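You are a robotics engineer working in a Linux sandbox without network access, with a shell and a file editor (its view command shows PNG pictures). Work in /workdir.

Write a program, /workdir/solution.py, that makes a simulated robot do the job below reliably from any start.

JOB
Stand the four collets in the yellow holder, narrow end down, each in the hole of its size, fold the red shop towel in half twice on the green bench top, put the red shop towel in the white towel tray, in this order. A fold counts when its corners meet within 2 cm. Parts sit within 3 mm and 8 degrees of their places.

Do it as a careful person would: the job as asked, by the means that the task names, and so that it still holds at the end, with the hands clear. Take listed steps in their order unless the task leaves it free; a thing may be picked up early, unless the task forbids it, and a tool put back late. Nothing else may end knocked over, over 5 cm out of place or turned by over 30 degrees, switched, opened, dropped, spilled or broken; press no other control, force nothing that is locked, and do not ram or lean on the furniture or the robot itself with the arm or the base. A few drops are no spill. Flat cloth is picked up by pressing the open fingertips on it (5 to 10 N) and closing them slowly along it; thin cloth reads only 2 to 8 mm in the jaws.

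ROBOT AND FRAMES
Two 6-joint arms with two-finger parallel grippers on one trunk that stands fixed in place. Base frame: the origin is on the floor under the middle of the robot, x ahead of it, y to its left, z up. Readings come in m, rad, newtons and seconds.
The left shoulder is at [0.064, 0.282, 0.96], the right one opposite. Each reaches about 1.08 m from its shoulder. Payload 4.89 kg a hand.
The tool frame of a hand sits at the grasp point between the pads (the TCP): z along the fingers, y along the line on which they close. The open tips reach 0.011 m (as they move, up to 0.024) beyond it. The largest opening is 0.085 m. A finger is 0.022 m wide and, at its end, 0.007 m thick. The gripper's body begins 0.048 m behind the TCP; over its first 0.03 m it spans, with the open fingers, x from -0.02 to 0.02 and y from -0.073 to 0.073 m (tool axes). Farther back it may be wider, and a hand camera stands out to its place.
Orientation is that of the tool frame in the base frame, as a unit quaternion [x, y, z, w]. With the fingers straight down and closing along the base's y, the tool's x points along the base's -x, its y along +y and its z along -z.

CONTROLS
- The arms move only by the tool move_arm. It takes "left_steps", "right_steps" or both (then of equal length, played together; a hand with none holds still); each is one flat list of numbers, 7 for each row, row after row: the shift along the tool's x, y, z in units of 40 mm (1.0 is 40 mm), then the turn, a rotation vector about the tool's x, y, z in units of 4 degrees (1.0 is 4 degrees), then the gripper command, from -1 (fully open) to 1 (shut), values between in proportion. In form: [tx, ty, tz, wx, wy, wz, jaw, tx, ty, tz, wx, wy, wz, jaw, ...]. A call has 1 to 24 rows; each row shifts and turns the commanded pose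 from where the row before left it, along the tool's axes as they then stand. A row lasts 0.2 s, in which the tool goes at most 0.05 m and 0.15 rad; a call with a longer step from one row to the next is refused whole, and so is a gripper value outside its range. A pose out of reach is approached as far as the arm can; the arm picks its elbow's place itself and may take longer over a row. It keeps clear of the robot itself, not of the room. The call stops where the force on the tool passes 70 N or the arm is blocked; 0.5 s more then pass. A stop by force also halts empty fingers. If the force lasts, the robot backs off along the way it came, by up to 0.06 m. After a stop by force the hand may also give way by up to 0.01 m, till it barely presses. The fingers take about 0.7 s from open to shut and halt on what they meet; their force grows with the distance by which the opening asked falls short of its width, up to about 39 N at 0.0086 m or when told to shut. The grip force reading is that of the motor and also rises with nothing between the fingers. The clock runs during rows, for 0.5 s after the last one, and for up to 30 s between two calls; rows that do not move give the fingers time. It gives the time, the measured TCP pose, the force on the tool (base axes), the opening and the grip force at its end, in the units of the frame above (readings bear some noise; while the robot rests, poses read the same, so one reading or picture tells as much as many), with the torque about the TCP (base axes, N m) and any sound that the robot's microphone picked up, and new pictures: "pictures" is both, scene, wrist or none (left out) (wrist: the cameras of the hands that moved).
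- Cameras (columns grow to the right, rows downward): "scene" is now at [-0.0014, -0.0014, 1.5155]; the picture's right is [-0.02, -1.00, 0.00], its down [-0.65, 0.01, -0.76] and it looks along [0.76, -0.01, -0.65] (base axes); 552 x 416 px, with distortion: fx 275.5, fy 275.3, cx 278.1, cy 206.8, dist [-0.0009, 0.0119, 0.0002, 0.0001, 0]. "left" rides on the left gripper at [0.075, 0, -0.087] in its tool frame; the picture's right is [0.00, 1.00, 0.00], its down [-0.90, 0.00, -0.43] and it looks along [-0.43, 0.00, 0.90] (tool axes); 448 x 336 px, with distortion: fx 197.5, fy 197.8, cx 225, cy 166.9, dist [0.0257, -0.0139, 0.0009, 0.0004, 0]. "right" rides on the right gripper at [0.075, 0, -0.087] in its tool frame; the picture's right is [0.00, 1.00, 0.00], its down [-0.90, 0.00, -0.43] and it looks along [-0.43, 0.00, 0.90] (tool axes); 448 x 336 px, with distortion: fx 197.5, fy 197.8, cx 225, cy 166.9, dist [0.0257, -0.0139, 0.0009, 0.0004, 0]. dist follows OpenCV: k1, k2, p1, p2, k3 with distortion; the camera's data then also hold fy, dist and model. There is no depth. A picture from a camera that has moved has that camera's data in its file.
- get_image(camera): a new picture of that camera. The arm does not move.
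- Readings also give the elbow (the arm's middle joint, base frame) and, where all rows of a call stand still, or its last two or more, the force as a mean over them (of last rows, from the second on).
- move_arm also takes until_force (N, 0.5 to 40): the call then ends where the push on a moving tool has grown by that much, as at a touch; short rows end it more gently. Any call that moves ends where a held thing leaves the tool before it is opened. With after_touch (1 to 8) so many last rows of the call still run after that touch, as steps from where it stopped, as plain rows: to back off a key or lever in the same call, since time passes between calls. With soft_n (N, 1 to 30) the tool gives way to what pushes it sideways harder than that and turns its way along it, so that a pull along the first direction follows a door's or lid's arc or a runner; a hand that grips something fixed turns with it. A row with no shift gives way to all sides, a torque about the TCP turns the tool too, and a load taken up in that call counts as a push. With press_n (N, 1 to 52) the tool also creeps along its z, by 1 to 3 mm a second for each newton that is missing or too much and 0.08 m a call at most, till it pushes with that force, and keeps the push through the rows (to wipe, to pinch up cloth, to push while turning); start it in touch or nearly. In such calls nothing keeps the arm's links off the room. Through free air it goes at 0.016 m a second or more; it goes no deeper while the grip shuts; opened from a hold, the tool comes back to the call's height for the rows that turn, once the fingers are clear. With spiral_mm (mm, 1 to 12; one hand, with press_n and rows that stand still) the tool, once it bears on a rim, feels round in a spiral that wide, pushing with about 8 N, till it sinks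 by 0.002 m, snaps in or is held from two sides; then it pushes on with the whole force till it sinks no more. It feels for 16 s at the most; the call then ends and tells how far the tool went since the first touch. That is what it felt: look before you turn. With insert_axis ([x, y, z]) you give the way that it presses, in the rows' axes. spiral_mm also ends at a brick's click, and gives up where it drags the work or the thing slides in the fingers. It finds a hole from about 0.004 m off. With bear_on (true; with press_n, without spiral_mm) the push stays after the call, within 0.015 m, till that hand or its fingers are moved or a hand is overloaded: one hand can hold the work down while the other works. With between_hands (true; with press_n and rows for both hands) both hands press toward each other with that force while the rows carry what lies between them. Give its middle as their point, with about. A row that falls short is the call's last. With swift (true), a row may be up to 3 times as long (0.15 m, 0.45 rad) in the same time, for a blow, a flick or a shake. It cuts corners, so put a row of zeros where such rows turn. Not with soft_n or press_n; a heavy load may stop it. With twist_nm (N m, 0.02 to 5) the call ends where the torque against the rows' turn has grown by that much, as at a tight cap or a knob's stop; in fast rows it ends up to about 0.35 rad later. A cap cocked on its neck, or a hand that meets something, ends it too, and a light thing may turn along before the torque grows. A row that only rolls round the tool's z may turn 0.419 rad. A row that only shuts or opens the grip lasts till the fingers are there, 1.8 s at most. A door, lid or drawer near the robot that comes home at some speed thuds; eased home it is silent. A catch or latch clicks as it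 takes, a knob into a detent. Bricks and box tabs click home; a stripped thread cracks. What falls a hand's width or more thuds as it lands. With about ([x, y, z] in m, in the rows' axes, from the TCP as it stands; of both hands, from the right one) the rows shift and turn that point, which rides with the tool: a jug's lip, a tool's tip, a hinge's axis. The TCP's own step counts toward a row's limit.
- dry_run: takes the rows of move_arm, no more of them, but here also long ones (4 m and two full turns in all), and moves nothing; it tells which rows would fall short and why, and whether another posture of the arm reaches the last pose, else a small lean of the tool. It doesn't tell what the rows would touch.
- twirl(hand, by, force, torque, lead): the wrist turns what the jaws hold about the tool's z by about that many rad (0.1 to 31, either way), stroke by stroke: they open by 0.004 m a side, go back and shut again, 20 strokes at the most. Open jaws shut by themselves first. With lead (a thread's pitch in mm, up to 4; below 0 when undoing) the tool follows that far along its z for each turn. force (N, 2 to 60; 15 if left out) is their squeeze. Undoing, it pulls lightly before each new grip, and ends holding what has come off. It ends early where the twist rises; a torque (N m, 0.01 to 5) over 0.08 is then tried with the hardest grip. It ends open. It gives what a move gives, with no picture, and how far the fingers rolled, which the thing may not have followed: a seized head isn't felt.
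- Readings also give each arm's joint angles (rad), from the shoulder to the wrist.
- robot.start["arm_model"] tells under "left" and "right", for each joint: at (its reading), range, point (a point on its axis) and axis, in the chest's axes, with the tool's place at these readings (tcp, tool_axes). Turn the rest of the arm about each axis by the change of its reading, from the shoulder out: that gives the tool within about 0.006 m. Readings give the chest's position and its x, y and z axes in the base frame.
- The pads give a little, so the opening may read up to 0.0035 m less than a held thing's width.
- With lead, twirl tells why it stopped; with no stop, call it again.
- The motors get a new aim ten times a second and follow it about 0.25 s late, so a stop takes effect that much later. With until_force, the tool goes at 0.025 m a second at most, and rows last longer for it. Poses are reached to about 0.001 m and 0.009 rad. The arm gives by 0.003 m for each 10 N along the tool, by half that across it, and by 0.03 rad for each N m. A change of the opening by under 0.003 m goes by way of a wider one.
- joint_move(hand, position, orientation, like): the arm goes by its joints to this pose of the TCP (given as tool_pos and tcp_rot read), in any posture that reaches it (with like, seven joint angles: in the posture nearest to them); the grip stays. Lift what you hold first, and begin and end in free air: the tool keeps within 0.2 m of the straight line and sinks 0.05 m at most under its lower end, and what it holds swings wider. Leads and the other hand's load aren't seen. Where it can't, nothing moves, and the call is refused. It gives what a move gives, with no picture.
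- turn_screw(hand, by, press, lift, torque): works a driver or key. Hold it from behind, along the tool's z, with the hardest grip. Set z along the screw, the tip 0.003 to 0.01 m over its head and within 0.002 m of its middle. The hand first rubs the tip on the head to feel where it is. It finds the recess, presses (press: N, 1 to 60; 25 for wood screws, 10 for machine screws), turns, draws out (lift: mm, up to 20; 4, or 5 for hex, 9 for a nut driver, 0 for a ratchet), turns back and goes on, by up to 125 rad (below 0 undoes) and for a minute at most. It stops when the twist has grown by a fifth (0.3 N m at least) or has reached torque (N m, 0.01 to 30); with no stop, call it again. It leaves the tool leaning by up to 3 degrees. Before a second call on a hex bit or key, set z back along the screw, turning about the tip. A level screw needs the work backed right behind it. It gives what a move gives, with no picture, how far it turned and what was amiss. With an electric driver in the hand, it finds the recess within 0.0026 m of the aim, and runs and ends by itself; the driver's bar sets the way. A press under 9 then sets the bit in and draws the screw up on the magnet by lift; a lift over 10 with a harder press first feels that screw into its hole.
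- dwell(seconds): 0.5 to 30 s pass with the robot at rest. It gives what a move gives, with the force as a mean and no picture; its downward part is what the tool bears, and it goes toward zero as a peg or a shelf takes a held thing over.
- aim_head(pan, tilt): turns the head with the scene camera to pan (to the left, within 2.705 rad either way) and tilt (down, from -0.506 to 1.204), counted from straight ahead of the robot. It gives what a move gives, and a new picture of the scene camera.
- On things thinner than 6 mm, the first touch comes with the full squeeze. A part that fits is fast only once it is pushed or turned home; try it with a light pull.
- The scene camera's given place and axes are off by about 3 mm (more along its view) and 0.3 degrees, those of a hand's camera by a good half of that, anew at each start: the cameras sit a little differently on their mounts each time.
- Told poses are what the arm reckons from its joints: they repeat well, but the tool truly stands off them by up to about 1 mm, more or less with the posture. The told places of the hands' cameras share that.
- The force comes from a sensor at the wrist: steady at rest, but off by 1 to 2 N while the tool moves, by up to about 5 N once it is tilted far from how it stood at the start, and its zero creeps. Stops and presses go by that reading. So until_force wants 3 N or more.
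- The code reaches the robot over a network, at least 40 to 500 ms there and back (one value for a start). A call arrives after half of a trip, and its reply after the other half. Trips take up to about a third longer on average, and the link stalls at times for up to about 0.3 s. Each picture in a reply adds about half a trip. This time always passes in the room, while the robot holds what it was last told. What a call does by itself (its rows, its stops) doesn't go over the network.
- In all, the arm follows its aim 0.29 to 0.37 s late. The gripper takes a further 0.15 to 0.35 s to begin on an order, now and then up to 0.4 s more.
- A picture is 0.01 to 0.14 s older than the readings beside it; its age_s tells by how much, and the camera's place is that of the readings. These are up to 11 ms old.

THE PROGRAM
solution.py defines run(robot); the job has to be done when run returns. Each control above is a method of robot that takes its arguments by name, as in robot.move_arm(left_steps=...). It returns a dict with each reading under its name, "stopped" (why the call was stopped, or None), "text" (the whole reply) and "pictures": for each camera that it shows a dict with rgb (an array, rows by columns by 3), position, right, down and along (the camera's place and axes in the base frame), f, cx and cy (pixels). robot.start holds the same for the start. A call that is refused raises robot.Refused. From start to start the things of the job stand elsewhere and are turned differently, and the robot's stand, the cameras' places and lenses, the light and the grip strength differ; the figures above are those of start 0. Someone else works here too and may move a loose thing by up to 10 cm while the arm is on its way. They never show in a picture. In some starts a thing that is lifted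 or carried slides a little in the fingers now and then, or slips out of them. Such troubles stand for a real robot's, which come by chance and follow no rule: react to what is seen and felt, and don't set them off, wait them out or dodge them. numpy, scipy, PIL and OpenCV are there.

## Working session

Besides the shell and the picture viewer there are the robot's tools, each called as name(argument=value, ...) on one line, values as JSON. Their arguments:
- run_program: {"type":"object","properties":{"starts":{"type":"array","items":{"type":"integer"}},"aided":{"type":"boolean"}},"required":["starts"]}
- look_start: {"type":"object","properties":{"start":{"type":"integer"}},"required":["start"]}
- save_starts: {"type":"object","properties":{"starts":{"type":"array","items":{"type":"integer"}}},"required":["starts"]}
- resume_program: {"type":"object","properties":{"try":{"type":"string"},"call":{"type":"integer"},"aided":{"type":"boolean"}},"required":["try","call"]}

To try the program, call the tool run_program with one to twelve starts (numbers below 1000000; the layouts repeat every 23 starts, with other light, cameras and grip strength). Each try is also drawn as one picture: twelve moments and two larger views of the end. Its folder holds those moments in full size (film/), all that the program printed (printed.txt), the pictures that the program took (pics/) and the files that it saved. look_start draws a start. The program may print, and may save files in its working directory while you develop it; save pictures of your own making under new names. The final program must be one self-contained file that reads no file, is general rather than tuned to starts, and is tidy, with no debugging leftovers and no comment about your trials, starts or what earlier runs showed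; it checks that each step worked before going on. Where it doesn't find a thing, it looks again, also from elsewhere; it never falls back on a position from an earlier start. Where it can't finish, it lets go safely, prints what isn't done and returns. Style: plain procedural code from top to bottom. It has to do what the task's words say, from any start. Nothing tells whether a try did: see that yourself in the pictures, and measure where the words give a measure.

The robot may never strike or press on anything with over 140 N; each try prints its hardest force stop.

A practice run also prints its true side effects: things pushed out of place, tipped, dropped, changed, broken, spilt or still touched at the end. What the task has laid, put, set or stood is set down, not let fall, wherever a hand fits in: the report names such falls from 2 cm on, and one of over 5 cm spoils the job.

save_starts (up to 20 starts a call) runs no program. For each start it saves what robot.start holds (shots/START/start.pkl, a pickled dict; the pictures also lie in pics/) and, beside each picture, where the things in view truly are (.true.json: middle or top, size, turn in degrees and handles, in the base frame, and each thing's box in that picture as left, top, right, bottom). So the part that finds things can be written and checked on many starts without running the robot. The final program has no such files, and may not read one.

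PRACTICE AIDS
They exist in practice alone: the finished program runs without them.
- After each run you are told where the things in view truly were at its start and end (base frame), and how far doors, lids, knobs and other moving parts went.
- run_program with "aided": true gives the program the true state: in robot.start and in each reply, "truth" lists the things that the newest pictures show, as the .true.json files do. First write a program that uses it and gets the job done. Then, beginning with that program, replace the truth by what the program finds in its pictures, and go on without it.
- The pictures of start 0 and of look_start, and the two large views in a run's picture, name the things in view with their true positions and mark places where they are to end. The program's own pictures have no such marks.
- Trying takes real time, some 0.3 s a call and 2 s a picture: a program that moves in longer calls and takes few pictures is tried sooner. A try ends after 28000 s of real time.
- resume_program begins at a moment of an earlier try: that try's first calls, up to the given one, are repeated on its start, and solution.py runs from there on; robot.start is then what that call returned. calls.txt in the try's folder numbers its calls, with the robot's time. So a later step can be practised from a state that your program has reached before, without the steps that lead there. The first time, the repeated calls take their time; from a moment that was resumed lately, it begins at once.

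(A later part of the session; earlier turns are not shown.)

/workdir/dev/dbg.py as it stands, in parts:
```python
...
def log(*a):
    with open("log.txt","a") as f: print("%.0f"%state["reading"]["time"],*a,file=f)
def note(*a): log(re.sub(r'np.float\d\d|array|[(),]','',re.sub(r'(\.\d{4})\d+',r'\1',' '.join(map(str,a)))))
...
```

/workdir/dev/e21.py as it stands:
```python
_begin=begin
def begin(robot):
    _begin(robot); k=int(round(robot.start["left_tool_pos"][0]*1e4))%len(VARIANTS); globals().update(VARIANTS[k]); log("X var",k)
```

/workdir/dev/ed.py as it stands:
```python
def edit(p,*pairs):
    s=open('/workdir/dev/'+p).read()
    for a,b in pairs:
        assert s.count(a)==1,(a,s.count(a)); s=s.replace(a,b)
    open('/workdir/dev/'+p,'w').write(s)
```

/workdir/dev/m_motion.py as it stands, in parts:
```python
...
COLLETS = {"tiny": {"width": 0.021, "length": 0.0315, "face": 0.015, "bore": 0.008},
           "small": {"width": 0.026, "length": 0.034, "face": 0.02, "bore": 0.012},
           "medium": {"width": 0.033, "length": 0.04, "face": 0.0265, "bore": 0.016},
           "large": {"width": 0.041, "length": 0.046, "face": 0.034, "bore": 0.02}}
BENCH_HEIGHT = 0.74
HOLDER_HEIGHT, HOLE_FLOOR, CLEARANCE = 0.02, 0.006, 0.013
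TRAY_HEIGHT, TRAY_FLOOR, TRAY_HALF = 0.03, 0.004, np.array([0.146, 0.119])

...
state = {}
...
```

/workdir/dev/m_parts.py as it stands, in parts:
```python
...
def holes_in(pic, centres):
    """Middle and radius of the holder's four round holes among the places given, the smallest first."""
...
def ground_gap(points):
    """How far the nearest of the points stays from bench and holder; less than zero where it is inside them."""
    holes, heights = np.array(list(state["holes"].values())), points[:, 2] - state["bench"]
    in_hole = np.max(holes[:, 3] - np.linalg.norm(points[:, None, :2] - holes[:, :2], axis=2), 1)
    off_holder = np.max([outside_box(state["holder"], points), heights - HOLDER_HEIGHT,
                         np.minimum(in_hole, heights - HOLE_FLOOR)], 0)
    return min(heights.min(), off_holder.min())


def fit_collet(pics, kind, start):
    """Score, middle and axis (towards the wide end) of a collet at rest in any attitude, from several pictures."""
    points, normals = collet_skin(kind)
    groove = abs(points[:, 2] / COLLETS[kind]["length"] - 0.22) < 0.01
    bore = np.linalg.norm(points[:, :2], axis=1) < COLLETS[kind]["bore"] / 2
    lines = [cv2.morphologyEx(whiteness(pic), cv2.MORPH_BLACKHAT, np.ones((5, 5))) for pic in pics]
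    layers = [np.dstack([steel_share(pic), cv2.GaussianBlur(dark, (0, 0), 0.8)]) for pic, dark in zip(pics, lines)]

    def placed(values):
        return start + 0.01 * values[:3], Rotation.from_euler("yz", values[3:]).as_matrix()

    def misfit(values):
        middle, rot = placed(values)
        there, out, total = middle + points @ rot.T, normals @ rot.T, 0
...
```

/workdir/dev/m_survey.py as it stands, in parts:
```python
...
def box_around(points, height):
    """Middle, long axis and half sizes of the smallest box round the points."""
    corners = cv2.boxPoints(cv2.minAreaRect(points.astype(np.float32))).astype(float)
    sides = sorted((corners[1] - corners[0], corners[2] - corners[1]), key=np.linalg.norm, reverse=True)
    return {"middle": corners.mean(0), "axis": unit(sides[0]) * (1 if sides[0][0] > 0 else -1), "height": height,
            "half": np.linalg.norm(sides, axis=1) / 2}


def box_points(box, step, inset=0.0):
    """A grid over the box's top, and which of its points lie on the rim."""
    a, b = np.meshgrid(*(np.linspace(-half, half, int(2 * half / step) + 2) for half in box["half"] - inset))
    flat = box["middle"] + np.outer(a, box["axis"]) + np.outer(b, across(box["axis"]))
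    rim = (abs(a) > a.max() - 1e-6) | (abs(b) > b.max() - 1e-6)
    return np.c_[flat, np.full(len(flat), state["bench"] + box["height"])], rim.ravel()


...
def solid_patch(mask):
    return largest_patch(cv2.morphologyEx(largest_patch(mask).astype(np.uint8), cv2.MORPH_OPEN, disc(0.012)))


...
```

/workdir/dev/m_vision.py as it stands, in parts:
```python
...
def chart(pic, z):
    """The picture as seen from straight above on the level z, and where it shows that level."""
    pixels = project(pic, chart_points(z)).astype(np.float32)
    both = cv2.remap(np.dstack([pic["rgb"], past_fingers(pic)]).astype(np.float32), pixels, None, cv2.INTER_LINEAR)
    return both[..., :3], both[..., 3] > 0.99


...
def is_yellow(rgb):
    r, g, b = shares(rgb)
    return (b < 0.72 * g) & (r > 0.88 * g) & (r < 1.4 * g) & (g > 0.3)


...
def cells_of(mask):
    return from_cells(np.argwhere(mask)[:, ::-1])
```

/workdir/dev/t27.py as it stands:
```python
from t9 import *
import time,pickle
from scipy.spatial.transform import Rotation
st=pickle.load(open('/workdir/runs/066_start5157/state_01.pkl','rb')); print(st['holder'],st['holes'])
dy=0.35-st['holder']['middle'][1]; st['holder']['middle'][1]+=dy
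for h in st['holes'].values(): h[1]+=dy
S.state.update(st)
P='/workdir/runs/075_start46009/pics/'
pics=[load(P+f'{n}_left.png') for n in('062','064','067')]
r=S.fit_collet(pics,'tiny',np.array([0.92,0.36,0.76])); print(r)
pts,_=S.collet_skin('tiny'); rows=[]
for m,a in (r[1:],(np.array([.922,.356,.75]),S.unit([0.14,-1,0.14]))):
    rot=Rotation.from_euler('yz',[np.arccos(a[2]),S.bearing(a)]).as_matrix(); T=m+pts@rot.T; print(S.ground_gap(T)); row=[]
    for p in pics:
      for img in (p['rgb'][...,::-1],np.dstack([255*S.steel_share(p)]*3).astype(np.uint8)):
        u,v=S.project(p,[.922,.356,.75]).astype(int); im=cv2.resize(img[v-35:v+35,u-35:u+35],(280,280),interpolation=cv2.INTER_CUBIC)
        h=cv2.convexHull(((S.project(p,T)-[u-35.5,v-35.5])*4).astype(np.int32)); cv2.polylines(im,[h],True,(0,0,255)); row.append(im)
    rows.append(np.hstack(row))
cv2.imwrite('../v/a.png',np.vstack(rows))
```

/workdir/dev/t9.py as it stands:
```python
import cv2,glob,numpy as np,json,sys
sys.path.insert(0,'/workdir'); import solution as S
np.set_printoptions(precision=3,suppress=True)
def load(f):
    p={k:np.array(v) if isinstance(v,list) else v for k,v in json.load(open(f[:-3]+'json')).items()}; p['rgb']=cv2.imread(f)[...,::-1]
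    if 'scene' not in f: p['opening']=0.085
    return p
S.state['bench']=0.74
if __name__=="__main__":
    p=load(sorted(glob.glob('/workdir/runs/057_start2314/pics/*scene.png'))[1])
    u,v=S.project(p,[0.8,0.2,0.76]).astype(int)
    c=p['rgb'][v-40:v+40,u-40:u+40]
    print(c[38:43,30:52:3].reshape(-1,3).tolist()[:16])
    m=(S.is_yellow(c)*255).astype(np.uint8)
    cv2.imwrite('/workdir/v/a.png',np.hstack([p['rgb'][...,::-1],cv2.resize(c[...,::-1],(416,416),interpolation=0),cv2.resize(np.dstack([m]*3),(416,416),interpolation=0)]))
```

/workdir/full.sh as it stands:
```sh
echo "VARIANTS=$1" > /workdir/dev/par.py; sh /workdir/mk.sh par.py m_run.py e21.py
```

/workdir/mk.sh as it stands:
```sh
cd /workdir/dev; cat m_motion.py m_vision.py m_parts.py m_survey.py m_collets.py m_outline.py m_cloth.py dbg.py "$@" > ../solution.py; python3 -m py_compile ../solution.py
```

View /workdir/v/a.png

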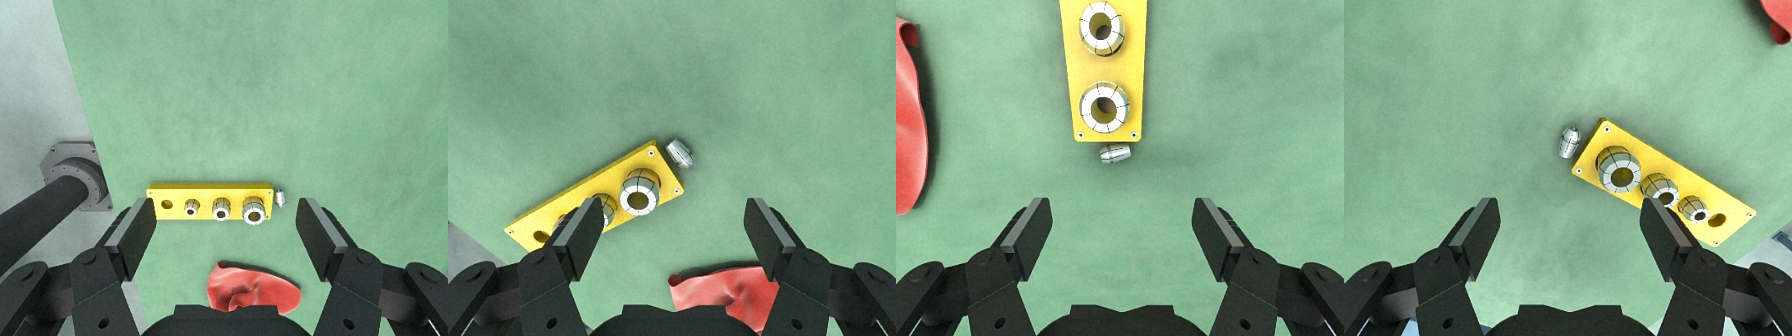

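```bash
cd /workdir/dev; sed -n 1,19p m_survey.py; sed -n 34,75p m_survey.py; sed -n 101,215p m_survey.py
```

```text
# ---------------------------------------------------------------- the bench and what stands on it

def hull_of(mask):
    hull = np.zeros(mask.shape, np.uint8)
    if mask.any():
        cv2.fillConvexPoly(hull, cv2.convexHull(cv2.findNonZero(mask.astype(np.uint8))), 1)
    return hull


def box_around(points, height):
    """Middle, long axis and half sizes of the smallest box round the points."""
    corners = cv2.boxPoints(cv2.minAreaRect(points.astype(np.float32))).astype(float)
    sides = sorted((corners[1] - corners[0], corners[2] - corners[1]), key=np.linalg.norm, reverse=True)
    return {"middle": corners.mean(0), "axis": unit(sides[0]) * (1 if sides[0][0] > 0 else -1), "height": height,
            "half": np.linalg.norm(sides, axis=1) / 2}


def solid_patch(mask):
    return largest_patch(cv2.morphologyEx(largest_patch(mask).astype(np.uint8), cv2.MORPH_OPEN, disc(0.012)))


def read_scene(pic):
    """The bench's front, the holder, the tray and the towel's middle, as far as the head's picture shows them."""
    colours, seen = chart(pic, state["bench"] + TRAY_HEIGHT)
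    green = is_green(colours) & seen
    if green.sum() < 5000:
        return {}
    plain = np.median(colours[green], 0)
    green = solid_patch(green & (colours[..., 1] > 0.75 * plain[1]))
    bench = (hull_of(green) > 0) & seen
    lit = colours > np.minimum(1.3 * plain, (plain + 2 * 255) / 3)
    bright = lit[..., 0] & lit[..., 2]
    yellow = is_yellow(colours) | ((colours[..., :2].min(2) > 245) & ~lit[..., 2] & (colours[..., 2] < 1.15 * plain[2]))
    holder, tray, towel = (cells_of(solid_patch(mask & bench))
                           for mask in (yellow, bright & ~yellow & ~is_green(colours), is_red(colours) & ~bright))
    found = {}
    if green.any():
        found.update(front=np.percentile(cells_of(green)[:, 0], 1) + 0.02, top=bench, bare=green)
    if len(holder) * CELL ** 2 > 0.008:
        found["holder"] = box_around(holder, HOLDER_HEIGHT)
    if len(tray) * CELL ** 2 > 0.04:
        found["tray"] = box_around(tray, TRAY_HEIGHT)
    if len(towel):
        found["towel"] = towel.mean(0)
    return found


def look_round(*wanted):
    """With the arms out of the way, the head looks until it has seen the things named."""
    park(HANDS)
    found = {}
    for pan, tilt in ((0, 0.72), (-0.4, 0.7), (0.4, 0.7), (0, 0.95)):
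        state["reading"] = state["robot"].aim_head(pan=pan, tilt=tilt)
        found = {**read_scene(brightened(state["reading"]["pictures"]["scene"])), **found}
        if all(name in found for name in wanted):
            state.update({name: found[name] for name in wanted})
            return
    raise Stuck("cannot see the " + ", the ".join(name for name in wanted if name not in found))

def measure_bench():
    """Touches the bench beside the holder for its height and looks at its front edge from close by."""
    y = state["holder"]["middle"][1] - 0.15
    go("left", eye_pose("left", (state["front"], y), 0.12, -np.pi / 2), width=OPEN, rest=1)
    pic = picture("left")
    colours, seen = chart(pic, state["bench"])
    colours = cv2.GaussianBlur(colours, (0, 0), 1)
    bare = (is_green(colours) | (colours.min(2) > 215)) & seen & (chart_points(0)[..., 0] > state["front"])
    room = cv2.distanceTransform(bare.astype(np.uint8), cv2.DIST_L2, 3)
    room[chart_points(0)[..., 0] > state["front"] + 0.15] = 0
    spot = pose(cells_of(room == room.max())[0], state["bench"], yaw=-np.pi / 2)
    go("left", shifted(spot, 0.1 * UP), shifted(spot, 0.04 * UP), width=0.02, rest=1)
    if not go("left", shifted(spot, -0.04 * UP), step=0.0025, until_force=4):
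        raise Stuck("cannot feel the bench")
    note("touch", where("left"), force("left"))
    state["bench"] = where("left")[2] + tip_shortfall(0.02)
    go("left", shifted(where("left"), 0.1 * UP))
    xs = state["front"] + np.arange(-0.06, 0.06, 0.0005)
    strip = sample(pic, np.array([[[x, y + dy, state["bench"]] for x in xs] for dy in np.arange(0, 0.1, 0.002)]))
    r, g, b = np.median(shares(strip), 1)
    state["front"] = xs[np.argmax(ndimage.gaussian_filter1d(2 * g - r - b, 4, order=1))]


def view_holes(hand, height, shift, yaw):
    """Where a hand's camera sees the holes, and how those places hang on an error in its own; None if it sees none."""
    holder = state["holder"]
    go(hand, eye_pose(hand, holder["middle"] + shift * holder["axis"], HOLDER_HEIGHT + height, yaw), width=OPEN, rest=1)
    pic = picture(hand)
    holes, own = holes_in(pic, box_points(holder, 0.0015, 0.01)[0]), camera_axes(pic).T
    if holes is None:
        return None
    return holes[:, :3], [own - np.outer(sight / sight[2], own[2]) for sight in holes[:, :3] - pic["position"]]


def measure_holes():
    """Looks at the holes from four places; what brings those views together is the left camera's error."""
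    holder = state["holder"]
    for height in (0.065, 0.08, 0.1):
        views = [view_holes("left", height, 0.035 * end, bearing(holder["axis"]) + side * np.pi / 2)
                 for side, end in ((1, -1), (1, 1), (-1, 1), (-1, -1))]
        if all(views) and np.ptp([view[0] for view in views], axis=0).max() < 0.015:
            break
    else:
        raise Stuck("cannot see the holder's four holes")
    seen, moves = map(np.array, zip(*views))
    error = np.linalg.pinv((moves - moves.mean(0)).reshape(-1, 3)) @ (seen - seen.mean(0)).ravel()
    holes = (seen - moves @ error).mean(0)
    note("camera", error, (seen - moves @ error).std(0).max(), holes[:, :2].ravel())
    line = (holes[-1] - holes[0])[:2]
    holder.update(middle=holes[0, :2] + line / 2, axis=unit(line) * np.sign(line @ holder["axis"]))
    state["holes"], state["camera error"]["left"] = dict(zip(COLLETS, holes)), error


def match_right_camera():
    """Takes the right camera's error from where it sees the holes."""
    park(["left"])
    view = view_holes("right", 0.1, 0, -2.2)
    if view:
        off, moves = (view[0] - list(state["holes"].values())).ravel(), np.vstack(view[1])
        error = np.linalg.pinv(moves) @ off
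        note("camera", error, abs(moves @ error - off).max(), where("right"))
        if abs(moves @ error - off).max() < 0.0015:
            state["camera error"]["right"] = error


def tray_from_above(pic, tray):
    """The tray's box by its far and its long sides, or None; its near side may show against the floor."""
    colours, seen = chart(pic, state["bench"] + TRAY_HEIGHT)
    seen &= chart_points(0)[..., 0] > state["front"] + 0.025
    off = outside_box(tray, chart_points(0))
    zones = seen & (off < -0.04), seen & (off > 0.02) & (off < 0.04)
    if not all(zone.any() for zone in zones):
        return None
    tint = np.log((colours[..., 0] + 10) / (colours[..., 1] + 10))
    inner, outer = (np.median(tint[zone]) for zone in zones)
    white = seen & (off < 0.025) & (abs(tint - inner) < 0.6 * (inner - outer))
    points = cells_of(solid_patch(cv2.morphologyEx(white.astype(np.uint8), cv2.MORPH_CLOSE, disc(0.006))))
    box = box_around(points, TRAY_HEIGHT) if len(points) else None
    if box is None or (abs(box["half"] - TRAY_HALF) > [0.015, 0.005]).any():
        return None
    return {**box, "middle": box["middle"] + box["axis"] * (box["half"] - TRAY_HALF)[0], "half": TRAY_HALF}


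def measure_tray():
    """Takes the tray's place from two opposite views above it, and the lane that is free between tray and holder."""
    tray, views = state["tray"], []
    for turn in (-np.pi / 2, np.pi / 2):
        go("right", eye_pose("right", tray["middle"], 0.24, bearing(tray["axis"]) + turn), width=OPEN, rest=1)
        views.append(tray_from_above(picture("right"), tray))
    note("tray", [view and view["middle"] for view in views])
    if all(view is not None for view in views):
        tray.update({key: (views[0][key] + views[1][key]) / 2 for key in tray})
    low = box_points(tray, 0.02)[0][:, 1].max()
    high = box_points(state["holder"], 0.02)[0][:, 1].min()
    spare = max((high - low) / 2 - 0.215, 0)
    state["lane"] = (low + high) / 2 + np.clip(-(low + high) / 2, -spare, spare)
    note_obstacles()


def follow_tray():
    """With the right hand above it, puts the tray's box where both cameras show bench all round and none inside."""
    tray = state["tray"]
    way = unit(tray["middle"] - [0.75, state["lane"] + 0.1])
    go("left", within_reach("left", pose(tray["middle"] - 0.33 * way, state["bench"] + 0.25, 0.6 * way, bearing(way))),
       width=OPEN, rest=1)
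    green = np.any([bare_cells(picture(hand), state["bench"] + TRAY_HEIGHT) for hand in HANDS], 0).astype(np.float32)
    far = ~cells_near(tray["middle"], 0.13)
    around = tray["middle"] - np.moveaxis(np.mgrid[-140:141, -140:141], 0, -1) * CELL
    fits = []
    for turn in np.radians(np.arange(-30, 31, 3)):
        axis = heading(bearing(tray["axis"]) + turn)
        off = outside_box({**tray, "axis": axis}, around)
        score = cv2.filter2D(green, -1, ((off > 0) & (off < 0.015)) - 3.0 * (off < 0))
        score[far] = -np.inf
        fits.append((score.max(), cells_of(score == score.max())[0], axis))
```

```bash
cd /workdir/dev; cat > t28.py <<'E'
from t9 import *
for run in ('075_start46009','075_start46003','075_start46005','075_start46000'):
    fs=sorted(glob.glob(f'/workdir/runs/{run}/pics/*left.png'))[2:6]; M=True
    for f in fs:
        c,s=S.chart(load(f),0.76); M=M&(S.is_yellow(c)|~s) if M is not True else S.is_yellow(c)|~s
    M&=S.is_yellow(c)
    b=S.box_around(S.cells_of(S.solid_patch(M)),.02); print(b['middle'],b['half'],S.holes_in(load(fs[2]),S.box_points(b,.0015,.005)[0])[:,[0,3]].ravel().round(4).tolist())
E
python3 t28.py
```

```text
[0.799 0.35 ] [0.11  0.034] [0.722, 0.0105, 0.768, 0.0127, 0.82, 0.0155, 0.8761, 0.0185]
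[0.8   0.301] [0.111 0.036] [0.7218, 0.0104, 0.768, 0.0126, 0.82, 0.0151, 0.8761, 0.0183]
[0.8  0.25] [0.111 0.035] [0.7209, 0.0101, 0.7672, 0.0126, 0.8194, 0.0152, 0.8753, 0.0185]
[0.801 0.15 ] [0.107 0.032] [0.7254, 0.0102, 0.771, 0.0127, 0.8224, 0.0152, 0.8778, 0.0184]
```

```bash
cd /workdir/dev; python3 - <<'E'
from ed import edit
edit('m_motion.py',('''HOLDER_HEIGHT, HOLE_FLOOR, CLEARANCE = 0.02, 0.006, 0.013
''','''HOLDER_HEIGHT, HOLE_FLOOR, HOLDER_HALF = 0.02, 0.006, np.array([0.111, 0.035])
CLEARANCE = 0.013
'''))
edit('m_survey.py',('''np.sign(line @ holder["axis"]))''','''np.sign(line @ holder["axis"]), half=HOLDER_HALF)'''))
edit('m_parts.py',('''    holes, heights = np.array(list(state["holes"].values())), points[:, 2] - state["bench"]
    in_hole = np.max(holes[:, 3] - np.linalg.norm(points[:, None, :2] - holes[:, :2], axis=2), 1)
''','''    heights = points[:, 2] - state["bench"]
    in_hole = np.max([0.47 * COLLETS[kind]["width"] - np.linalg.norm(points[:, :2] - hole[:2], axis=1)
                      for kind, hole in state["holes"].items()], 0)
'''))
E
cd ..; sh full.sh '[dict(MOVES=0)]'; cd dev; sed -i "s/^S.state.update(st)/st['holder']['half']=S.HOLDER_HALF; S.state.update(st)/" t27.py; python3 t27.py | tail -3
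```

```text
(np.float64(0.35715941179637767), array([0.92 , 0.357, 0.766]), array([-0.975,  0.025,  0.219]))
-0.0018753636799394395
-0.0004091747181418359
```

View /workdir/v/a.png

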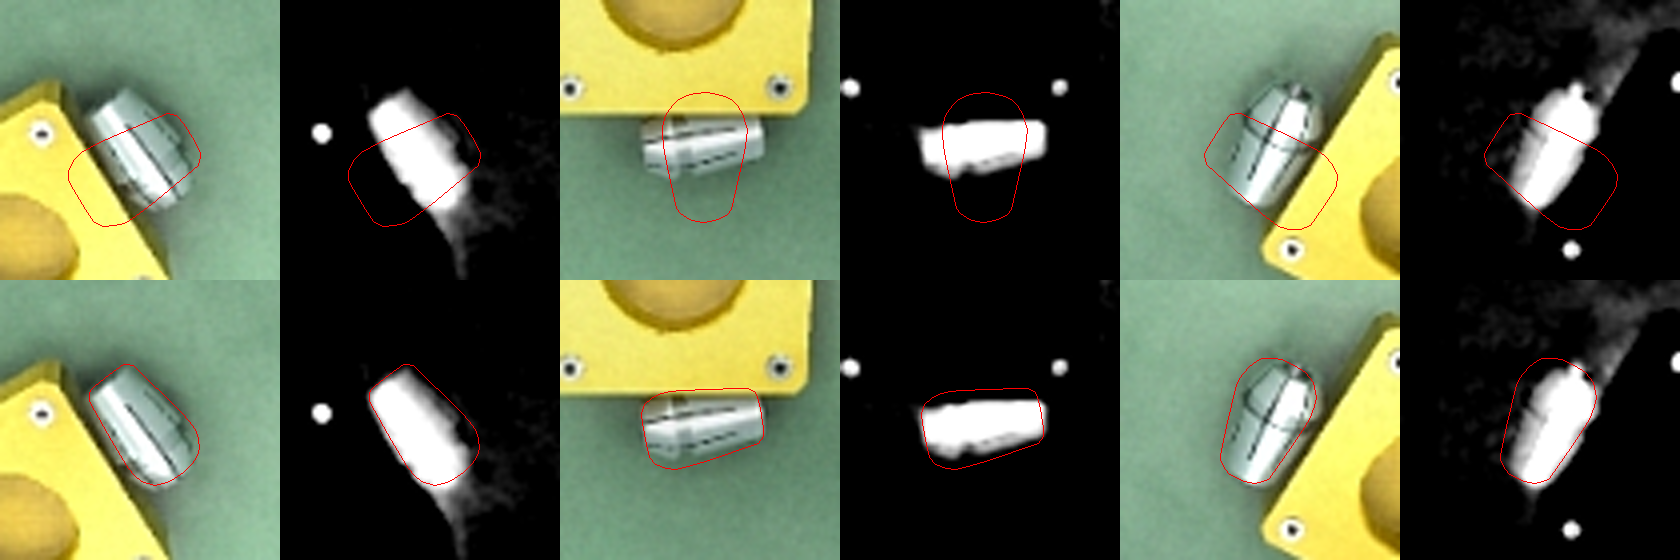

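```bash
cd /workdir/dev; python3 - <<'E'
from ed import edit
edit('m_parts.py',('''cv2.MORPH_BLACKHAT, np.ones((5, 5))) for pic in pics]''','''cv2.MORPH_BLACKHAT, np.ones((5, 5))).clip(0, 0.25) for pic in pics]'''))
E
cat > e28.py <<'E'
DROPPED=set(); _carry=carry_collet; _play2=play; ARM=[None]
def carry_collet(kind,q,above):
    if kind not in DROPPED: DROPPED.add(kind); ARM[0]=kind
    return _carry(kind,q,above)
def play(tracks,widths,**o):
    kind,ARM[0]=ARM[0],None
    if kind:
        t=tracks["left"]; rng=np.random.default_rng(int(t[0][0]*1e5)+SEED); k=int(rng.integers(1,max(2,len(t)-2)))
        t=t[:k+3]; t=t+t[-1:]*2
        tracks={"left":t}; widths={"left":[0]*k+[COLLETS[kind]["width"]+0.007]*(len(t)-k)}; note("DROP",kind,t[k])
    return _play2(tracks,widths,**o)
_ins=inspect_spot
def inspect_spot(kinds,spot):
    global picture
    got=[]; _p=picture
    def picture(c): got.append(_p(c)); return got[-1]
    _ins(kinds,spot); picture=_p
    T={k:state["T"].get(k+" collet") for k in kinds}
    for k in kinds: note(" TRUE",k,T[k] and T[k]["middle"],state["collets"].get(k))
    pickle.dump((kinds,spot,got,T,{k:v for k,v in state.items() if k in("bench","holder","holes","collets")}),open("ins_%d.pkl"%state["reading"]["time"],"wb"))
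E
cd ..; echo "VARIANTS=[dict(MOVES=0)]; SEED=0" > dev/par.py; sh mk.sh par.py m_run.py e21.py e28.py; cd dev; python3 t27.py | tail -3
```

```text
(np.float64(0.26016607496813393), array([0.92 , 0.356, 0.75 ]), array([ 0.104, -0.98 ,  0.169]))
-0.00045953473312654314
-0.0004091747181418359
```

run_program(starts=[46009,5000,5001,5002,5004,5005,5006,5007], aided=true)

```text
start 46009: the program crashed; ended at 113 s after 50 calls; force stops 0; side effects: none; picture: runs/077_start46009/film.png
truly, at the start (base frame, m): large collet middle [0.827, 0.424, 0.763], turned 132.0 degrees; medium collet middle [0.733, 0.582, 0.76], turned -113.0 degrees; small collet middle [0.661, 0.385, 0.757], turned 69.0 degrees; tiny collet middle [0.981, 0.372, 0.756], turned 125.0 degrees; red shop towel middle [0.878, 0.044, 0.757], its own corners [[0.86, -0.007, 0.741], [0.94, -0.068, 0.753], [0.976, 0.08, 0.741], [0.827, 0.178, 0.741]], 33% lying open; green bench top top [0.97, 0.05, 0.74], turned -90.0 degrees; white towel tray top [0.851, -0.362, 0.744], turned -84.0 degrees
truly, at the end (base frame, m): large collet middle [0.827, 0.424, 0.763], turned 132.0 degrees; small collet middle [0.661, 0.385, 0.757], turned 69.0 degrees; tiny collet middle [0.824, 0.282, 0.75], turned 134.0 degrees; red shop towel middle [0.878, 0.044, 0.757], its own corners [[0.86, -0.007, 0.741], [0.94, -0.068, 0.753], [0.976, 0.08, 0.741], [0.827, 0.178, 0.741]], 33% lying open; white towel tray top [0.851, -0.362, 0.744], turned -84.0 degrees
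Traceback (most recent call last):
  File "solution.py", line 1775, in run
    stand_collets()
    ~~~~~~~~~~~~~^^
  File "solution.py", line 1086, in stand_collets
    seat_collets(list(COLLETS))
    ~~~~~~~~~~~~^^^^^^^^^^^^^^^
  File "solution.py", line 1068, in seat_collets
    search_collets(waiting)
    ~~~~~~~~~~~~~~^^^^^^^^^
  File "solution.py", line 855, in search_collets
    inspect_spot(strayed, spot)
    ~~~~~~~~~~~~^^^^^^^^^^^^^^^
  File "solution.py", line 1808, in inspect_spot
    for k in kinds: note(" TRUE",k,T[k] and T[k]["middle"],state["collets"].get(k))
                                            ~~~~^^^^^^^^^^
KeyError: 'middle'

start 5000: the program crashed; ended at 116 s after 51 calls; force stops 0; side effects: none; picture: runs/077_start5000/film.png
truly, at the start (base frame, m): large collet middle [0.827, 0.424, 0.763], turned 132.0 degrees; medium collet middle [0.733, 0.582, 0.76], turned -113.0 degrees; small collet middle [0.661, 0.385, 0.757], turned 69.0 degrees; tiny collet middle [0.981, 0.372, 0.756], turned 125.0 degrees; red shop towel middle [0.878, 0.044, 0.757], its own corners [[0.86, -0.007, 0.741], [0.94, -0.068, 0.753], [0.976, 0.08, 0.741], [0.827, 0.178, 0.741]], 33% lying open; green bench top top [0.97, 0.05, 0.74], turned -90.0 degrees; white towel tray top [0.851, -0.362, 0.744], turned -84.0 degrees
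truly, at the end (base frame, m): large collet middle [0.827, 0.424, 0.763], turned 132.0 degrees; medium collet middle [0.733, 0.582, 0.76], turned -113.0 degrees; small collet middle [0.661, 0.385, 0.757], turned 69.0 degrees; tiny collet middle [0.786, 0.173, 0.75], turned 167.0 degrees; red shop towel middle [0.878, 0.044, 0.757], its own corners [[0.86, -0.007, 0.741], [0.94, -0.068, 0.753], [0.976, 0.08, 0.741], [0.827, 0.178, 0.741]], 33% lying open; white towel tray top [0.851, -0.362, 0.744], turned -84.0 degrees
Traceback (most recent call last):
  File "solution.py", line 1775, in run
    stand_collets()
    ~~~~~~~~~~~~~^^
  File "solution.py", line 1086, in stand_collets
    seat_collets(list(COLLETS))
    ~~~~~~~~~~~~^^^^^^^^^^^^^^^
  File "solution.py", line 1068, in seat_collets
    search_collets(waiting)
    ~~~~~~~~~~~~~~^^^^^^^^^
  File "solution.py", line 855, in search_collets
    inspect_spot(strayed, spot)
    ~~~~~~~~~~~~^^^^^^^^^^^^^^^
  File "solution.py", line 1808, in inspect_spot
    for k in kinds: note(" TRUE",k,T[k] and T[k]["middle"],state["collets"].get(k))
                                            ~~~~^^^^^^^^^^
KeyError: 'middle'

start 5001: the program crashed; ended at 106 s after 48 calls; force stops 0; side effects: none; picture: runs/077_start5001/film.png
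truly, at the start (base frame, m): large collet middle [0.852, 0.279, 0.763], turned -111.0 degrees; medium collet middle [0.66, 0.256, 0.76], turned -62.0 degrees; small collet middle [0.785, 0.278, 0.757], turned -123.0 degrees; tiny collet middle [0.96, 0.277, 0.756], turned 104.0 degrees; red shop towel middle [0.831, -0.068, 0.759], its own corners [[0.799, -0.115, 0.741], [0.881, -0.175, 0.762], [0.924, -0.108, 0.741], [0.775, 0.039, 0.741]], 28% lying open; green bench top top [0.97, -0.1, 0.74], turned -90.0 degrees; white towel tray top [0.814, -0.477, 0.744], turned -99.0 degrees
truly, at the end (base frame, m): large collet middle [0.852, 0.279, 0.763], turned -111.0 degrees; medium collet middle [0.66, 0.256, 0.76], turned -62.0 degrees; small collet middle [0.785, 0.278, 0.757], turned -123.0 degrees; tiny collet middle [0.815, 0.051, 0.751], turned 45.0 degrees; red shop towel middle [0.831, -0.068, 0.759], its own corners [[0.799, -0.115, 0.741], [0.881, -0.175, 0.761], [0.924, -0.108, 0.741], [0.775, 0.039, 0.741]], 28% lying open; green bench top top [0.97, -0.1, 0.74], turned -90.0 degrees; white towel tray top [0.814, -0.477, 0.744], turned -99.0 degrees; white towel tray middle [0.814, -0.477, 0.755], turned -99.0 degrees
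Traceback (most recent call last):
  File "solution.py", line 1775, in run
    stand_collets()
    ~~~~~~~~~~~~~^^
  File "solution.py", line 1086, in stand_collets
    seat_collets(list(COLLETS))
    ~~~~~~~~~~~~^^^^^^^^^^^^^^^
  File "solution.py", line 1068, in seat_collets
    search_collets(waiting)
    ~~~~~~~~~~~~~~^^^^^^^^^
  File "solution.py", line 855, in search_collets
    inspect_spot(strayed, spot)
    ~~~~~~~~~~~~^^^^^^^^^^^^^^^
  File "solution.py", line 1808, in inspect_spot
    for k in kinds: note(" TRUE",k,T[k] and T[k]["middle"],state["collets"].get(k))
                                            ~~~~^^^^^^^^^^
KeyError: 'middle'

start 5002: the program crashed; ended at 97 s after 49 calls; force stops 0; side effects: none; picture: runs/077_start5002/film.png
truly, at the start (base frame, m): large collet middle [0.909, 0.33, 0.763], turned 59.0 degrees; medium collet middle [0.836, 0.376, 0.76], turned 121.0 degrees; small collet middle [0.801, 0.317, 0.757], turned 170.0 degrees; tiny collet middle [0.668, 0.4, 0.756], turned -8.0 degrees; red shop towel middle [0.848, -0.044, 0.757], its own corners [[0.829, -0.102, 0.741], [0.929, -0.153, 0.776], [0.929, -0.051, 0.741], [0.777, 0.004, 0.744]], 29% lying open; green bench top top [0.97, -0.05, 0.74], turned -90.0 degrees; white towel tray top [0.918, -0.455, 0.744], turned -66.0 degrees
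truly, at the end (base frame, m): large collet middle [0.909, 0.33, 0.763], turned 59.0 degrees; medium collet middle [0.836, 0.376, 0.76], turned 121.0 degrees; small collet middle [0.801, 0.317, 0.757], turned 170.0 degrees; tiny collet middle [0.681, 0.391, 0.75], turned -13.0 degrees; red shop towel middle [0.848, -0.044, 0.757], its own corners [[0.829, -0.102, 0.741], [0.929, -0.153, 0.776], [0.929, -0.051, 0.741], [0.777, 0.004, 0.744]], 29% lying open; green bench top top [0.97, -0.05, 0.74], turned -90.0 degrees; white towel tray top [0.918, -0.455, 0.744], turned -66.0 degrees
Traceback (most recent call last):
  File "solution.py", line 1775, in run
    stand_collets()
    ~~~~~~~~~~~~~^^
  File "solution.py", line 1086, in stand_collets
    seat_collets(list(COLLETS))
    ~~~~~~~~~~~~^^^^^^^^^^^^^^^
  File "solution.py", line 1068, in seat_collets
    search_collets(waiting)
    ~~~~~~~~~~~~~~^^^^^^^^^
  File "solution.py", line 855, in search_collets
    inspect_spot(strayed, spot)
    ~~~~~~~~~~~~^^^^^^^^^^^^^^^
  File "solution.py", line 1808, in inspect_spot
    for k in kinds: note(" TRUE",k,T[k] and T[k]["middle"],state["collets"].get(k))
                                            ~~~~^^^^^^^^^^
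KeyError: 'middle'

start 5004: the program crashed; ended at 99 s after 51 calls; force stops 0; side effects: none; picture: runs/077_start5004/film.png
truly, at the start (base frame, m): large collet middle [0.932, 0.243, 0.763], turned -145.0 degrees; medium collet middle [0.801, 0.274, 0.76], turned -90.0 degrees; small collet middle [0.796, 0.355, 0.757], turned -126.0 degrees; tiny collet middle [0.711, 0.323, 0.756], turned 5.0 degrees; red shop towel middle [0.952, -0.097, 0.758], its own corners [[0.932, -0.147, 0.741], [1.036, -0.187, 0.776], [1.064, -0.088, 0.741], [0.845, 0.009, 0.741]], 31% lying open; white towel tray top [0.819, -0.473, 0.744], turned -117.0 degrees
truly, at the end (base frame, m): large collet middle [0.932, 0.243, 0.763], turned -145.0 degrees; medium collet middle [0.801, 0.274, 0.76], turned -90.0 degrees; small collet middle [0.796, 0.355, 0.757], turned -126.0 degrees; tiny collet middle [0.715, 0.291, 0.75], turned 18.0 degrees; red shop towel middle [0.952, -0.097, 0.758], its own corners [[0.932, -0.147, 0.741], [1.036, -0.187, 0.776], [1.064, -0.088, 0.741], [0.845, 0.009, 0.741]], 31% lying open; white towel tray top [0.819, -0.473, 0.744], turned -117.0 degrees; white towel tray middle [0.819, -0.473, 0.755], turned -117.0 degrees
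Traceback (most recent call last):
  File "solution.py", line 1775, in run
    stand_collets()
    ~~~~~~~~~~~~~^^
  File "solution.py", line 1086, in stand_collets
    seat_collets(list(COLLETS))
    ~~~~~~~~~~~~^^^^^^^^^^^^^^^
  File "solution.py", line 1068, in seat_collets
    search_collets(waiting)
    ~~~~~~~~~~~~~~^^^^^^^^^
  File "solution.py", line 855, in search_collets
    inspect_spot(strayed, spot)
    ~~~~~~~~~~~~^^^^^^^^^^^^^^^
  File "solution.py", line 1808, in inspect_spot
    for k in kinds: note(" TRUE",k,T[k] and T[k]["middle"],state["collets"].get(k))
                                            ~~~~^^^^^^^^^^
KeyError: 'middle'

start 5005: the program crashed; ended at 104 s after 48 calls; force stops 0; side effects: none; picture: runs/077_start5005/film.png
truly, at the start (base frame, m): large collet middle [0.679, 0.345, 0.763], turned -150.0 degrees; medium collet middle [0.937, 0.264, 0.76], turned 172.0 degrees; small collet middle [0.834, 0.304, 0.757], turned -104.0 degrees; tiny collet middle [0.715, 0.287, 0.756], turned 104.0 degrees; red shop towel middle [0.888, -0.071, 0.759], its own corners [[0.896, -0.115, 0.741], [1.009, -0.1, 0.777], [0.927, -0.092, 0.772], [0.777, 0.02, 0.741]], 23% lying open; green bench top top [0.97, -0.1, 0.74], turned -90.0 degrees; white towel tray top [0.881, -0.411, 0.744], turned -80.0 degrees
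truly, at the end (base frame, m): large collet middle [0.679, 0.345, 0.763], turned -150.0 degrees; medium collet middle [0.937, 0.264, 0.76], turned 172.0 degrees; small collet middle [0.834, 0.304, 0.757], turned -104.0 degrees; tiny collet middle [0.794, 0.302, 0.75], turned 119.0 degrees; red shop towel middle [0.888, -0.071, 0.759], its own corners [[0.896, -0.115, 0.741], [1.009, -0.1, 0.777], [0.927, -0.092, 0.772], [0.777, 0.02, 0.741]], 23% lying open; green bench top top [0.97, -0.1, 0.74], turned -90.0 degrees; white towel tray top [0.881, -0.411, 0.744], turned -80.0 degrees
Traceback (most recent call last):
  File "solution.py", line 1775, in run
    stand_collets()
    ~~~~~~~~~~~~~^^
  File "solution.py", line 1086, in stand_collets
    seat_collets(list(COLLETS))
    ~~~~~~~~~~~~^^^^^^^^^^^^^^^
  File "solution.py", line 1068, in seat_collets
    search_collets(waiting)
    ~~~~~~~~~~~~~~^^^^^^^^^
  File "solution.py", line 855, in search_collets
    inspect_spot(strayed, spot)
    ~~~~~~~~~~~~^^^^^^^^^^^^^^^
  File "solution.py", line 1808, in inspect_spot
    for k in kinds: note(" TRUE",k,T[k] and T[k]["middle"],state["collets"].get(k))
                                            ~~~~^^^^^^^^^^
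KeyError: 'middle'

start 5006: the program crashed; ended at 234 s after 110 calls; force stops 0; side effects: none; picture: runs/077_start5006/film.png
truly, at the start (base frame, m): large collet middle [0.915, 0.49, 0.763], turned -46.0 degrees; medium collet middle [0.909, 0.383, 0.76], turned -51.0 degrees; small collet middle [0.717, 0.488, 0.757], turned 31.0 degrees; tiny collet middle [0.848, 0.375, 0.756], turned -143.0 degrees; red shop towel middle [0.906, 0.045, 0.759], its own corners [[0.88, -0.001, 0.741], [0.973, -0.064, 0.776], [0.894, -0.008, 0.783], [0.828, 0.183, 0.741]], 24% lying open; green bench top top [0.97, 0.0, 0.74], turned -90.0 degrees; white towel tray top [0.817, -0.247, 0.744], turned -100.0 degrees; white towel tray middle [0.817, -0.247, 0.755], turned -100.0 degrees
truly, at the end (base frame, m): large collet middle [0.915, 0.49, 0.763], turned -46.0 degrees; medium collet middle [0.816, 0.297, 0.772], turned 8.0 degrees; small collet middle [0.769, 0.3, 0.763], turned -66.0 degrees; tiny collet middle [0.721, 0.3, 0.762], turned -45.0 degrees; red shop towel middle [0.906, 0.045, 0.759], its own corners [[0.88, -0.001, 0.741], [0.973, -0.064, 0.776], [0.894, -0.008, 0.783], [0.828, 0.183, 0.741]], 24% lying open; green bench top top [0.97, 0.0, 0.74], turned -90.0 degrees; white towel tray top [0.817, -0.247, 0.744], turned -100.0 degrees
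Traceback (most recent call last):
  File "solution.py", line 1775, in run
    stand_collets()
    ~~~~~~~~~~~~~^^
  File "solution.py", line 1086, in stand_collets
    seat_collets(list(COLLETS))
    ~~~~~~~~~~~~^^^^^^^^^^^^^^^
  File "solution.py", line 1068, in seat_collets
    search_collets(waiting)
    ~~~~~~~~~~~~~~^^^^^^^^^
  File "solution.py", line 855, in search_collets
    inspect_spot(strayed, spot)
    ~~~~~~~~~~~~^^^^^^^^^^^^^^^
  File "solution.py", line 1808, in inspect_spot
    for k in kinds: note(" TRUE",k,T[k] and T[k]["middle"],state["collets"].get(k))
                                            ~~~~^^^^^^^^^^
KeyError: 'middle'

start 5007: the program crashed; ended at 91 s after 48 calls; force stops 0; side effects: none; picture: runs/077_start5007/film.png
truly, at the start (base frame, m): large collet middle [0.874, 0.371, 0.763], turned 82.0 degrees; medium collet middle [0.708, 0.319, 0.76], turned 106.0 degrees; small collet middle [0.753, 0.432, 0.757], turned 132.0 degrees; tiny collet middle [0.846, 0.155, 0.756], turned -38.0 degrees; red shop towel middle [0.901, -0.074, 0.758], its own corners [[0.9, -0.118, 0.741], [1.02, -0.142, 0.775], [0.942, -0.122, 0.782], [0.754, 0.026, 0.741]], 26% lying open; green bench top top [0.97, -0.1, 0.74], turned -90.0 degrees; white towel tray top [0.89, -0.356, 0.744], turned -87.0 degrees
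truly, at the end (base frame, m): large collet middle [0.874, 0.371, 0.763], turned 82.0 degrees; medium collet middle [0.708, 0.319, 0.76], turned 106.0 degrees; small collet middle [0.753, 0.432, 0.757], turned 132.0 degrees; tiny collet middle [0.835, 0.138, 0.75], turned -32.0 degrees; red shop towel middle [0.901, -0.074, 0.758], its own corners [[0.9, -0.118, 0.741], [1.02, -0.142, 0.775], [0.942, -0.122, 0.782], [0.754, 0.026, 0.741]], 26% lying open; green bench top top [0.97, -0.1, 0.74], turned -90.0 degrees; white towel tray top [0.89, -0.356, 0.744], turned -87.0 degrees
Traceback (most recent call last):
  File "solution.py", line 1775, in run
    stand_collets()
    ~~~~~~~~~~~~~^^
  File "solution.py", line 1086, in stand_collets
    seat_collets(list(COLLETS))
    ~~~~~~~~~~~~^^^^^^^^^^^^^^^
  File "solution.py", line 1068, in seat_collets
    search_collets(waiting)
    ~~~~~~~~~~~~~~^^^^^^^^^
  File "solution.py", line 855, in search_collets
    inspect_spot(strayed, spot)
    ~~~~~~~~~~~~^^^^^^^^^^^^^^^
  File "solution.py", line 1808, in inspect_spot
    for k in kinds: note(" TRUE",k,T[k] and T[k]["middle"],state["collets"].get(k))
                                            ~~~~^^^^^^^^^^
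KeyError: 'middle'
```

```bash
cd /workdir; python3 -c "
import json,glob
f=glob.glob('shots/5000/**/*scene.true.json',recursive=True)[0]; d=json.load(open(f)); print(str(d)[:500])"; sed -i 's/T\[k\] and T\[k\]\["middle"\]/T[k] and [v for n,v in T[k].items() if n not in("name","box")][:2]/' dev/e28.py; sh mk.sh par.py m_run.py e21.py e28.py
```

```text
{'time_s': 0.0, 'things': [{'name': 'large collet', 'centre': [0.827, 0.424, 0.763], 'size': [0.041, 0.041, 0.046], 'yaw': 132.0, 'tilt': 0, 'foot_top_z': [0.74, 0.786], 'box': [182, 208, 193, 221]}, {'name': 'medium collet', 'centre': [0.733, 0.582, 0.76], 'size': [0.033, 0.033, 0.04], 'yaw': -113.0, 'tilt': 0, 'foot_top_z': [0.74, 0.78], 'box': [136, 224, 146, 236]}, {'name': 'small collet', 'centre': [0.661, 0.385, 0.757], 'size': [0.026, 0.026, 0.034], 'yaw': 69.0, 'tilt': 0, 'foot_top_z': [
```

run_program(starts=[46009], aided=true)

```text
start 46009: the program ran to its end; ended at 1812 s after 804 calls; force stops 0; side effects: none; picture: runs/078_start46009/film.png
truly, at the start (base frame, m): large collet middle [0.827, 0.424, 0.763], turned 132.0 degrees; medium collet middle [0.733, 0.582, 0.76], turned -113.0 degrees; small collet middle [0.661, 0.385, 0.757], turned 69.0 degrees; tiny collet middle [0.981, 0.372, 0.756], turned 125.0 degrees; red shop towel middle [0.878, 0.044, 0.757], its own corners [[0.86, -0.007, 0.741], [0.94, -0.068, 0.753], [0.976, 0.08, 0.741], [0.827, 0.178, 0.741]], 33% lying open; green bench top top [0.97, 0.05, 0.74], turned -90.0 degrees; white towel tray top [0.851, -0.362, 0.744], turned -84.0 degrees
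truly, at the end (base frame, m): large collet middle [0.875, 0.349, 0.769], turned -178.0 degrees; medium collet middle [0.821, 0.35, 0.766], turned -59.0 degrees; small collet middle [0.612, 0.365, 0.752], turned -13.0 degrees; tiny collet middle [0.722, 0.35, 0.762], turned 105.0 degrees; red shop towel middle [0.878, 0.044, 0.757], its own corners [[0.86, -0.007, 0.741], [0.94, -0.068, 0.753], [0.976, 0.08, 0.741], [0.827, 0.178, 0.741]], 33% lying open; green bench top top [0.97, 0.05, 0.74], turned -90.0 degrees; white towel tray top [0.851, -0.362, 0.744], turned -84.0 degrees
Not done: stand the collets in the holder; fold the towel twice and put it in the tray (cannot find the small collet).
```

```bash
cd /workdir; cat > C.sh <<'E'
grep -h "DROP\|TRUE\|^[0-9]* free\|^[0-9]* right\|STUCK\| grip\| fit\|spiral\|!!" runs/$1/log.txt | sed -E 's/\{.*//; s/(right [a-z]*) \[[^]]*\] \[[^]]*\] ([0-9.inf]{3}).*/\1 \2/; s/(grip [0-9.]*).*/\1/; s/\[0.0[0-9]* 0.0[0-9]* 0.0[0-9]*\]\]//; s/(DROP [a-z]* \[ *[0-9.]* *[0-9.]*).*/\1/; s/(free [a-z]* [0-9.]* [0-9.]*).*/\1/; s/  */ /g' | awk '{ if ($2=="DROP") printf "\n%s", $0; else {$1=""; printf " |%s", $0}}'; echo
E
sh C.sh 078_start46009 | cut -c1-1500; python3 - <<'E'
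import pickle,glob,numpy as np,cv2
fs=sorted(glob.glob('runs/078_start46009/ins_*.pkl'),key=lambda f:int(f.split('_')[-1][:-4]))
print([(f.split('_')[-1][:-4],pickle.load(open(f,'rb'))[1][:2].round(2).tolist()) for f in fs][:30])
E
```

```text
 | grip 0.0209
87 DROP tiny [ 0.769 0.32 | !! stopped in row 11 left hand: the held thing left the tool; the commanded [0.141] [[ 0.875 0.306 0.79 0.098 -0.002 -0.006]] gap 0.478 | fit tiny 0.2662 | TRUE tiny [[0.954 0.368 0.75] [0.953 0.366 0.752] [0.061 0.992 0.114] | right tiny 2.8 | grip 0.0209 | grip 0.0209 | !! stopped in row 12 left hand: the held thing left the tool; the commanded [0.089] [[ 0.769 0.425 0.79 -0.002 0.002 0.002]] gap 0.494 | fit tiny 0.2590 | TRUE tiny [[0.806 0.494 0.75] [0.806 0.492 0.752] [0.08 0.982 0.17 ] | right tiny 2.5 | grip 0.0199 | grip 0.0257
255 DROP small [ 0.679 0.385 | grip 0.0324
325 DROP medium [ 0.783 0.39 | fit medium 0.2863 | TRUE small [[0.612 0.365 0.752] None | TRUE medium [[0.696 0.425 0.755] [0.694 0.424 0.758] [-0.983 0.121 0.138] | fit small 0.3130 | TRUE small [[0.612 0.365 0.752] [0.698 0.424 0.755] [-0.989 0.147 0.027] | right small 4.5 | grip 0.0319 | fit small 0.3078 | TRUE small [[0.612 0.365 0.752] [0.697 0.423 0.755] [-0.989 0.14 0.042] | right small 4.6 | grip 0.0317 | fit small 0.3115 | TRUE small [[0.612 0.365 0.752] [0.698 0.421 0.755] [-0.987 0.154 0.054] | right small 4.9 | free small 2.1786 0.026 | grip 0.0317 | fit small 0.3025 | TRUE small [[0.612 0.365 0.752] [0.758 0.437 0.756] [-0.994 0.11 -0.017] | right small 3.1 | grip 0.0317 | fit small 0.2976 | TRUE small [[0.612 0.365 0.752] [0.756 0.435 0.755] [-0.992 0.129 0. ] | right medium 3.0 | grip 0.0 | grip 0.0408
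641 DROP large [ 0.859 0.374 | fit large 0.1046 | TRUE medium [[0.755 0.437 0.755] None | TRUE large [[0.859 0.373 0.783] None | fit large 0.1315 | TRUE medium [[0.755 0.437 0.755] None | TRUE large [[0.859 0.373 0.783] None | fit medium -0.0776 | TRUE medium [[0.755 0.437 0.755] None | TRUE large [[0.859 0.373 0.783] None | fit large 0.0950 | TRUE medium [[0.755 0.437 0.755] None | TRUE large [[0.859 0.373 0.783] None | fit large 0.1344 | TRUE medium [[0.755 0.437 0.755] None | TRUE large [[0.859 0.373 0.783] None | fit large 0.1126 | TRUE medium [[0.755 0.437 0.755] None | TRUE large [[0.859 0.373 0.783] None | grip 0.0199 | fit large 0.1349 | TRUE medium [[0.755 0.437 0.755] None | TRUE large [[0.859 0.373 0.783] None | fit large 0.1185 | TRUE medium [[0.755 0.437 0.755] None | TRUE large [[0.859 0.373 0.783] None | fit medium -0.0744 | TRUE medium [[0.755 0.437 0.755] None | TRUE large [[0.859 0.373 0.783] None | fit large 0.1038 | TRUE medium [[0.755 0.437 0.755] None | TRUE large [[0.859 0.373 0.783] None | fit medium 0.0311 | TRUE medium [[0.755 0.437 0.755] None | TRUE large [[0.859 0.373 0.783] None | fit large 0.1249 | TRUE medium [[0.755 0.437 0.755] None | TRUE large [[0.859 0.373 0.783] None | right small 2.9 | grip 0.0317 | fit small 0.0498 | TRUE small [[0.612 0.365 0.752] None | TRUE medium [[0.755 0.436 0.755] None | TRUE large [[0.859 0.373 0.783] None | fit medium 0.2885 | TRUE small [[0.612 0.365 0.752] None | TRUE medium [[0.755 0.436 0.755] [0.754 0.435 
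[('114', [0.95, 0.37]), ('191', [0.81, 0.49]), ('350', [0.7, 0.43]), ('377', [0.71, 0.42]), ('424', [0.71, 0.43]), ('472', [0.71, 0.43]), ('512', [0.75, 0.44]), ('551', [0.75, 0.44]), ('665', [0.86, 0.34]), ('690', [0.86, 0.37]), ('716', [0.86, 0.32]), ('751', [0.85, 0.37]), ('787', [0.89, 0.35]), ('811', [0.88, 0.37]), ('872', [0.86, 0.34]), ('897', [0.86, 0.37]), ('923', [0.86, 0.32]), ('958', [0.85, 0.37]), ('993', [0.89, 0.35]), ('1017', [0.89, 0.37]), ('1073', [0.86, 0.34]), ('1096', [0.76, 0.44]), ('1121', [0.86, 0.37]), ('1145', [0.86, 0.32]), ('1180', [0.85, 0.37]), ('1217', [0.89, 0.35]), ('1241', [0.89, 0.37]), ('1303', [0.86, 0.34]), ('1327', [0.86, 0.37]), ('1352', [0.86, 0.32])]
```

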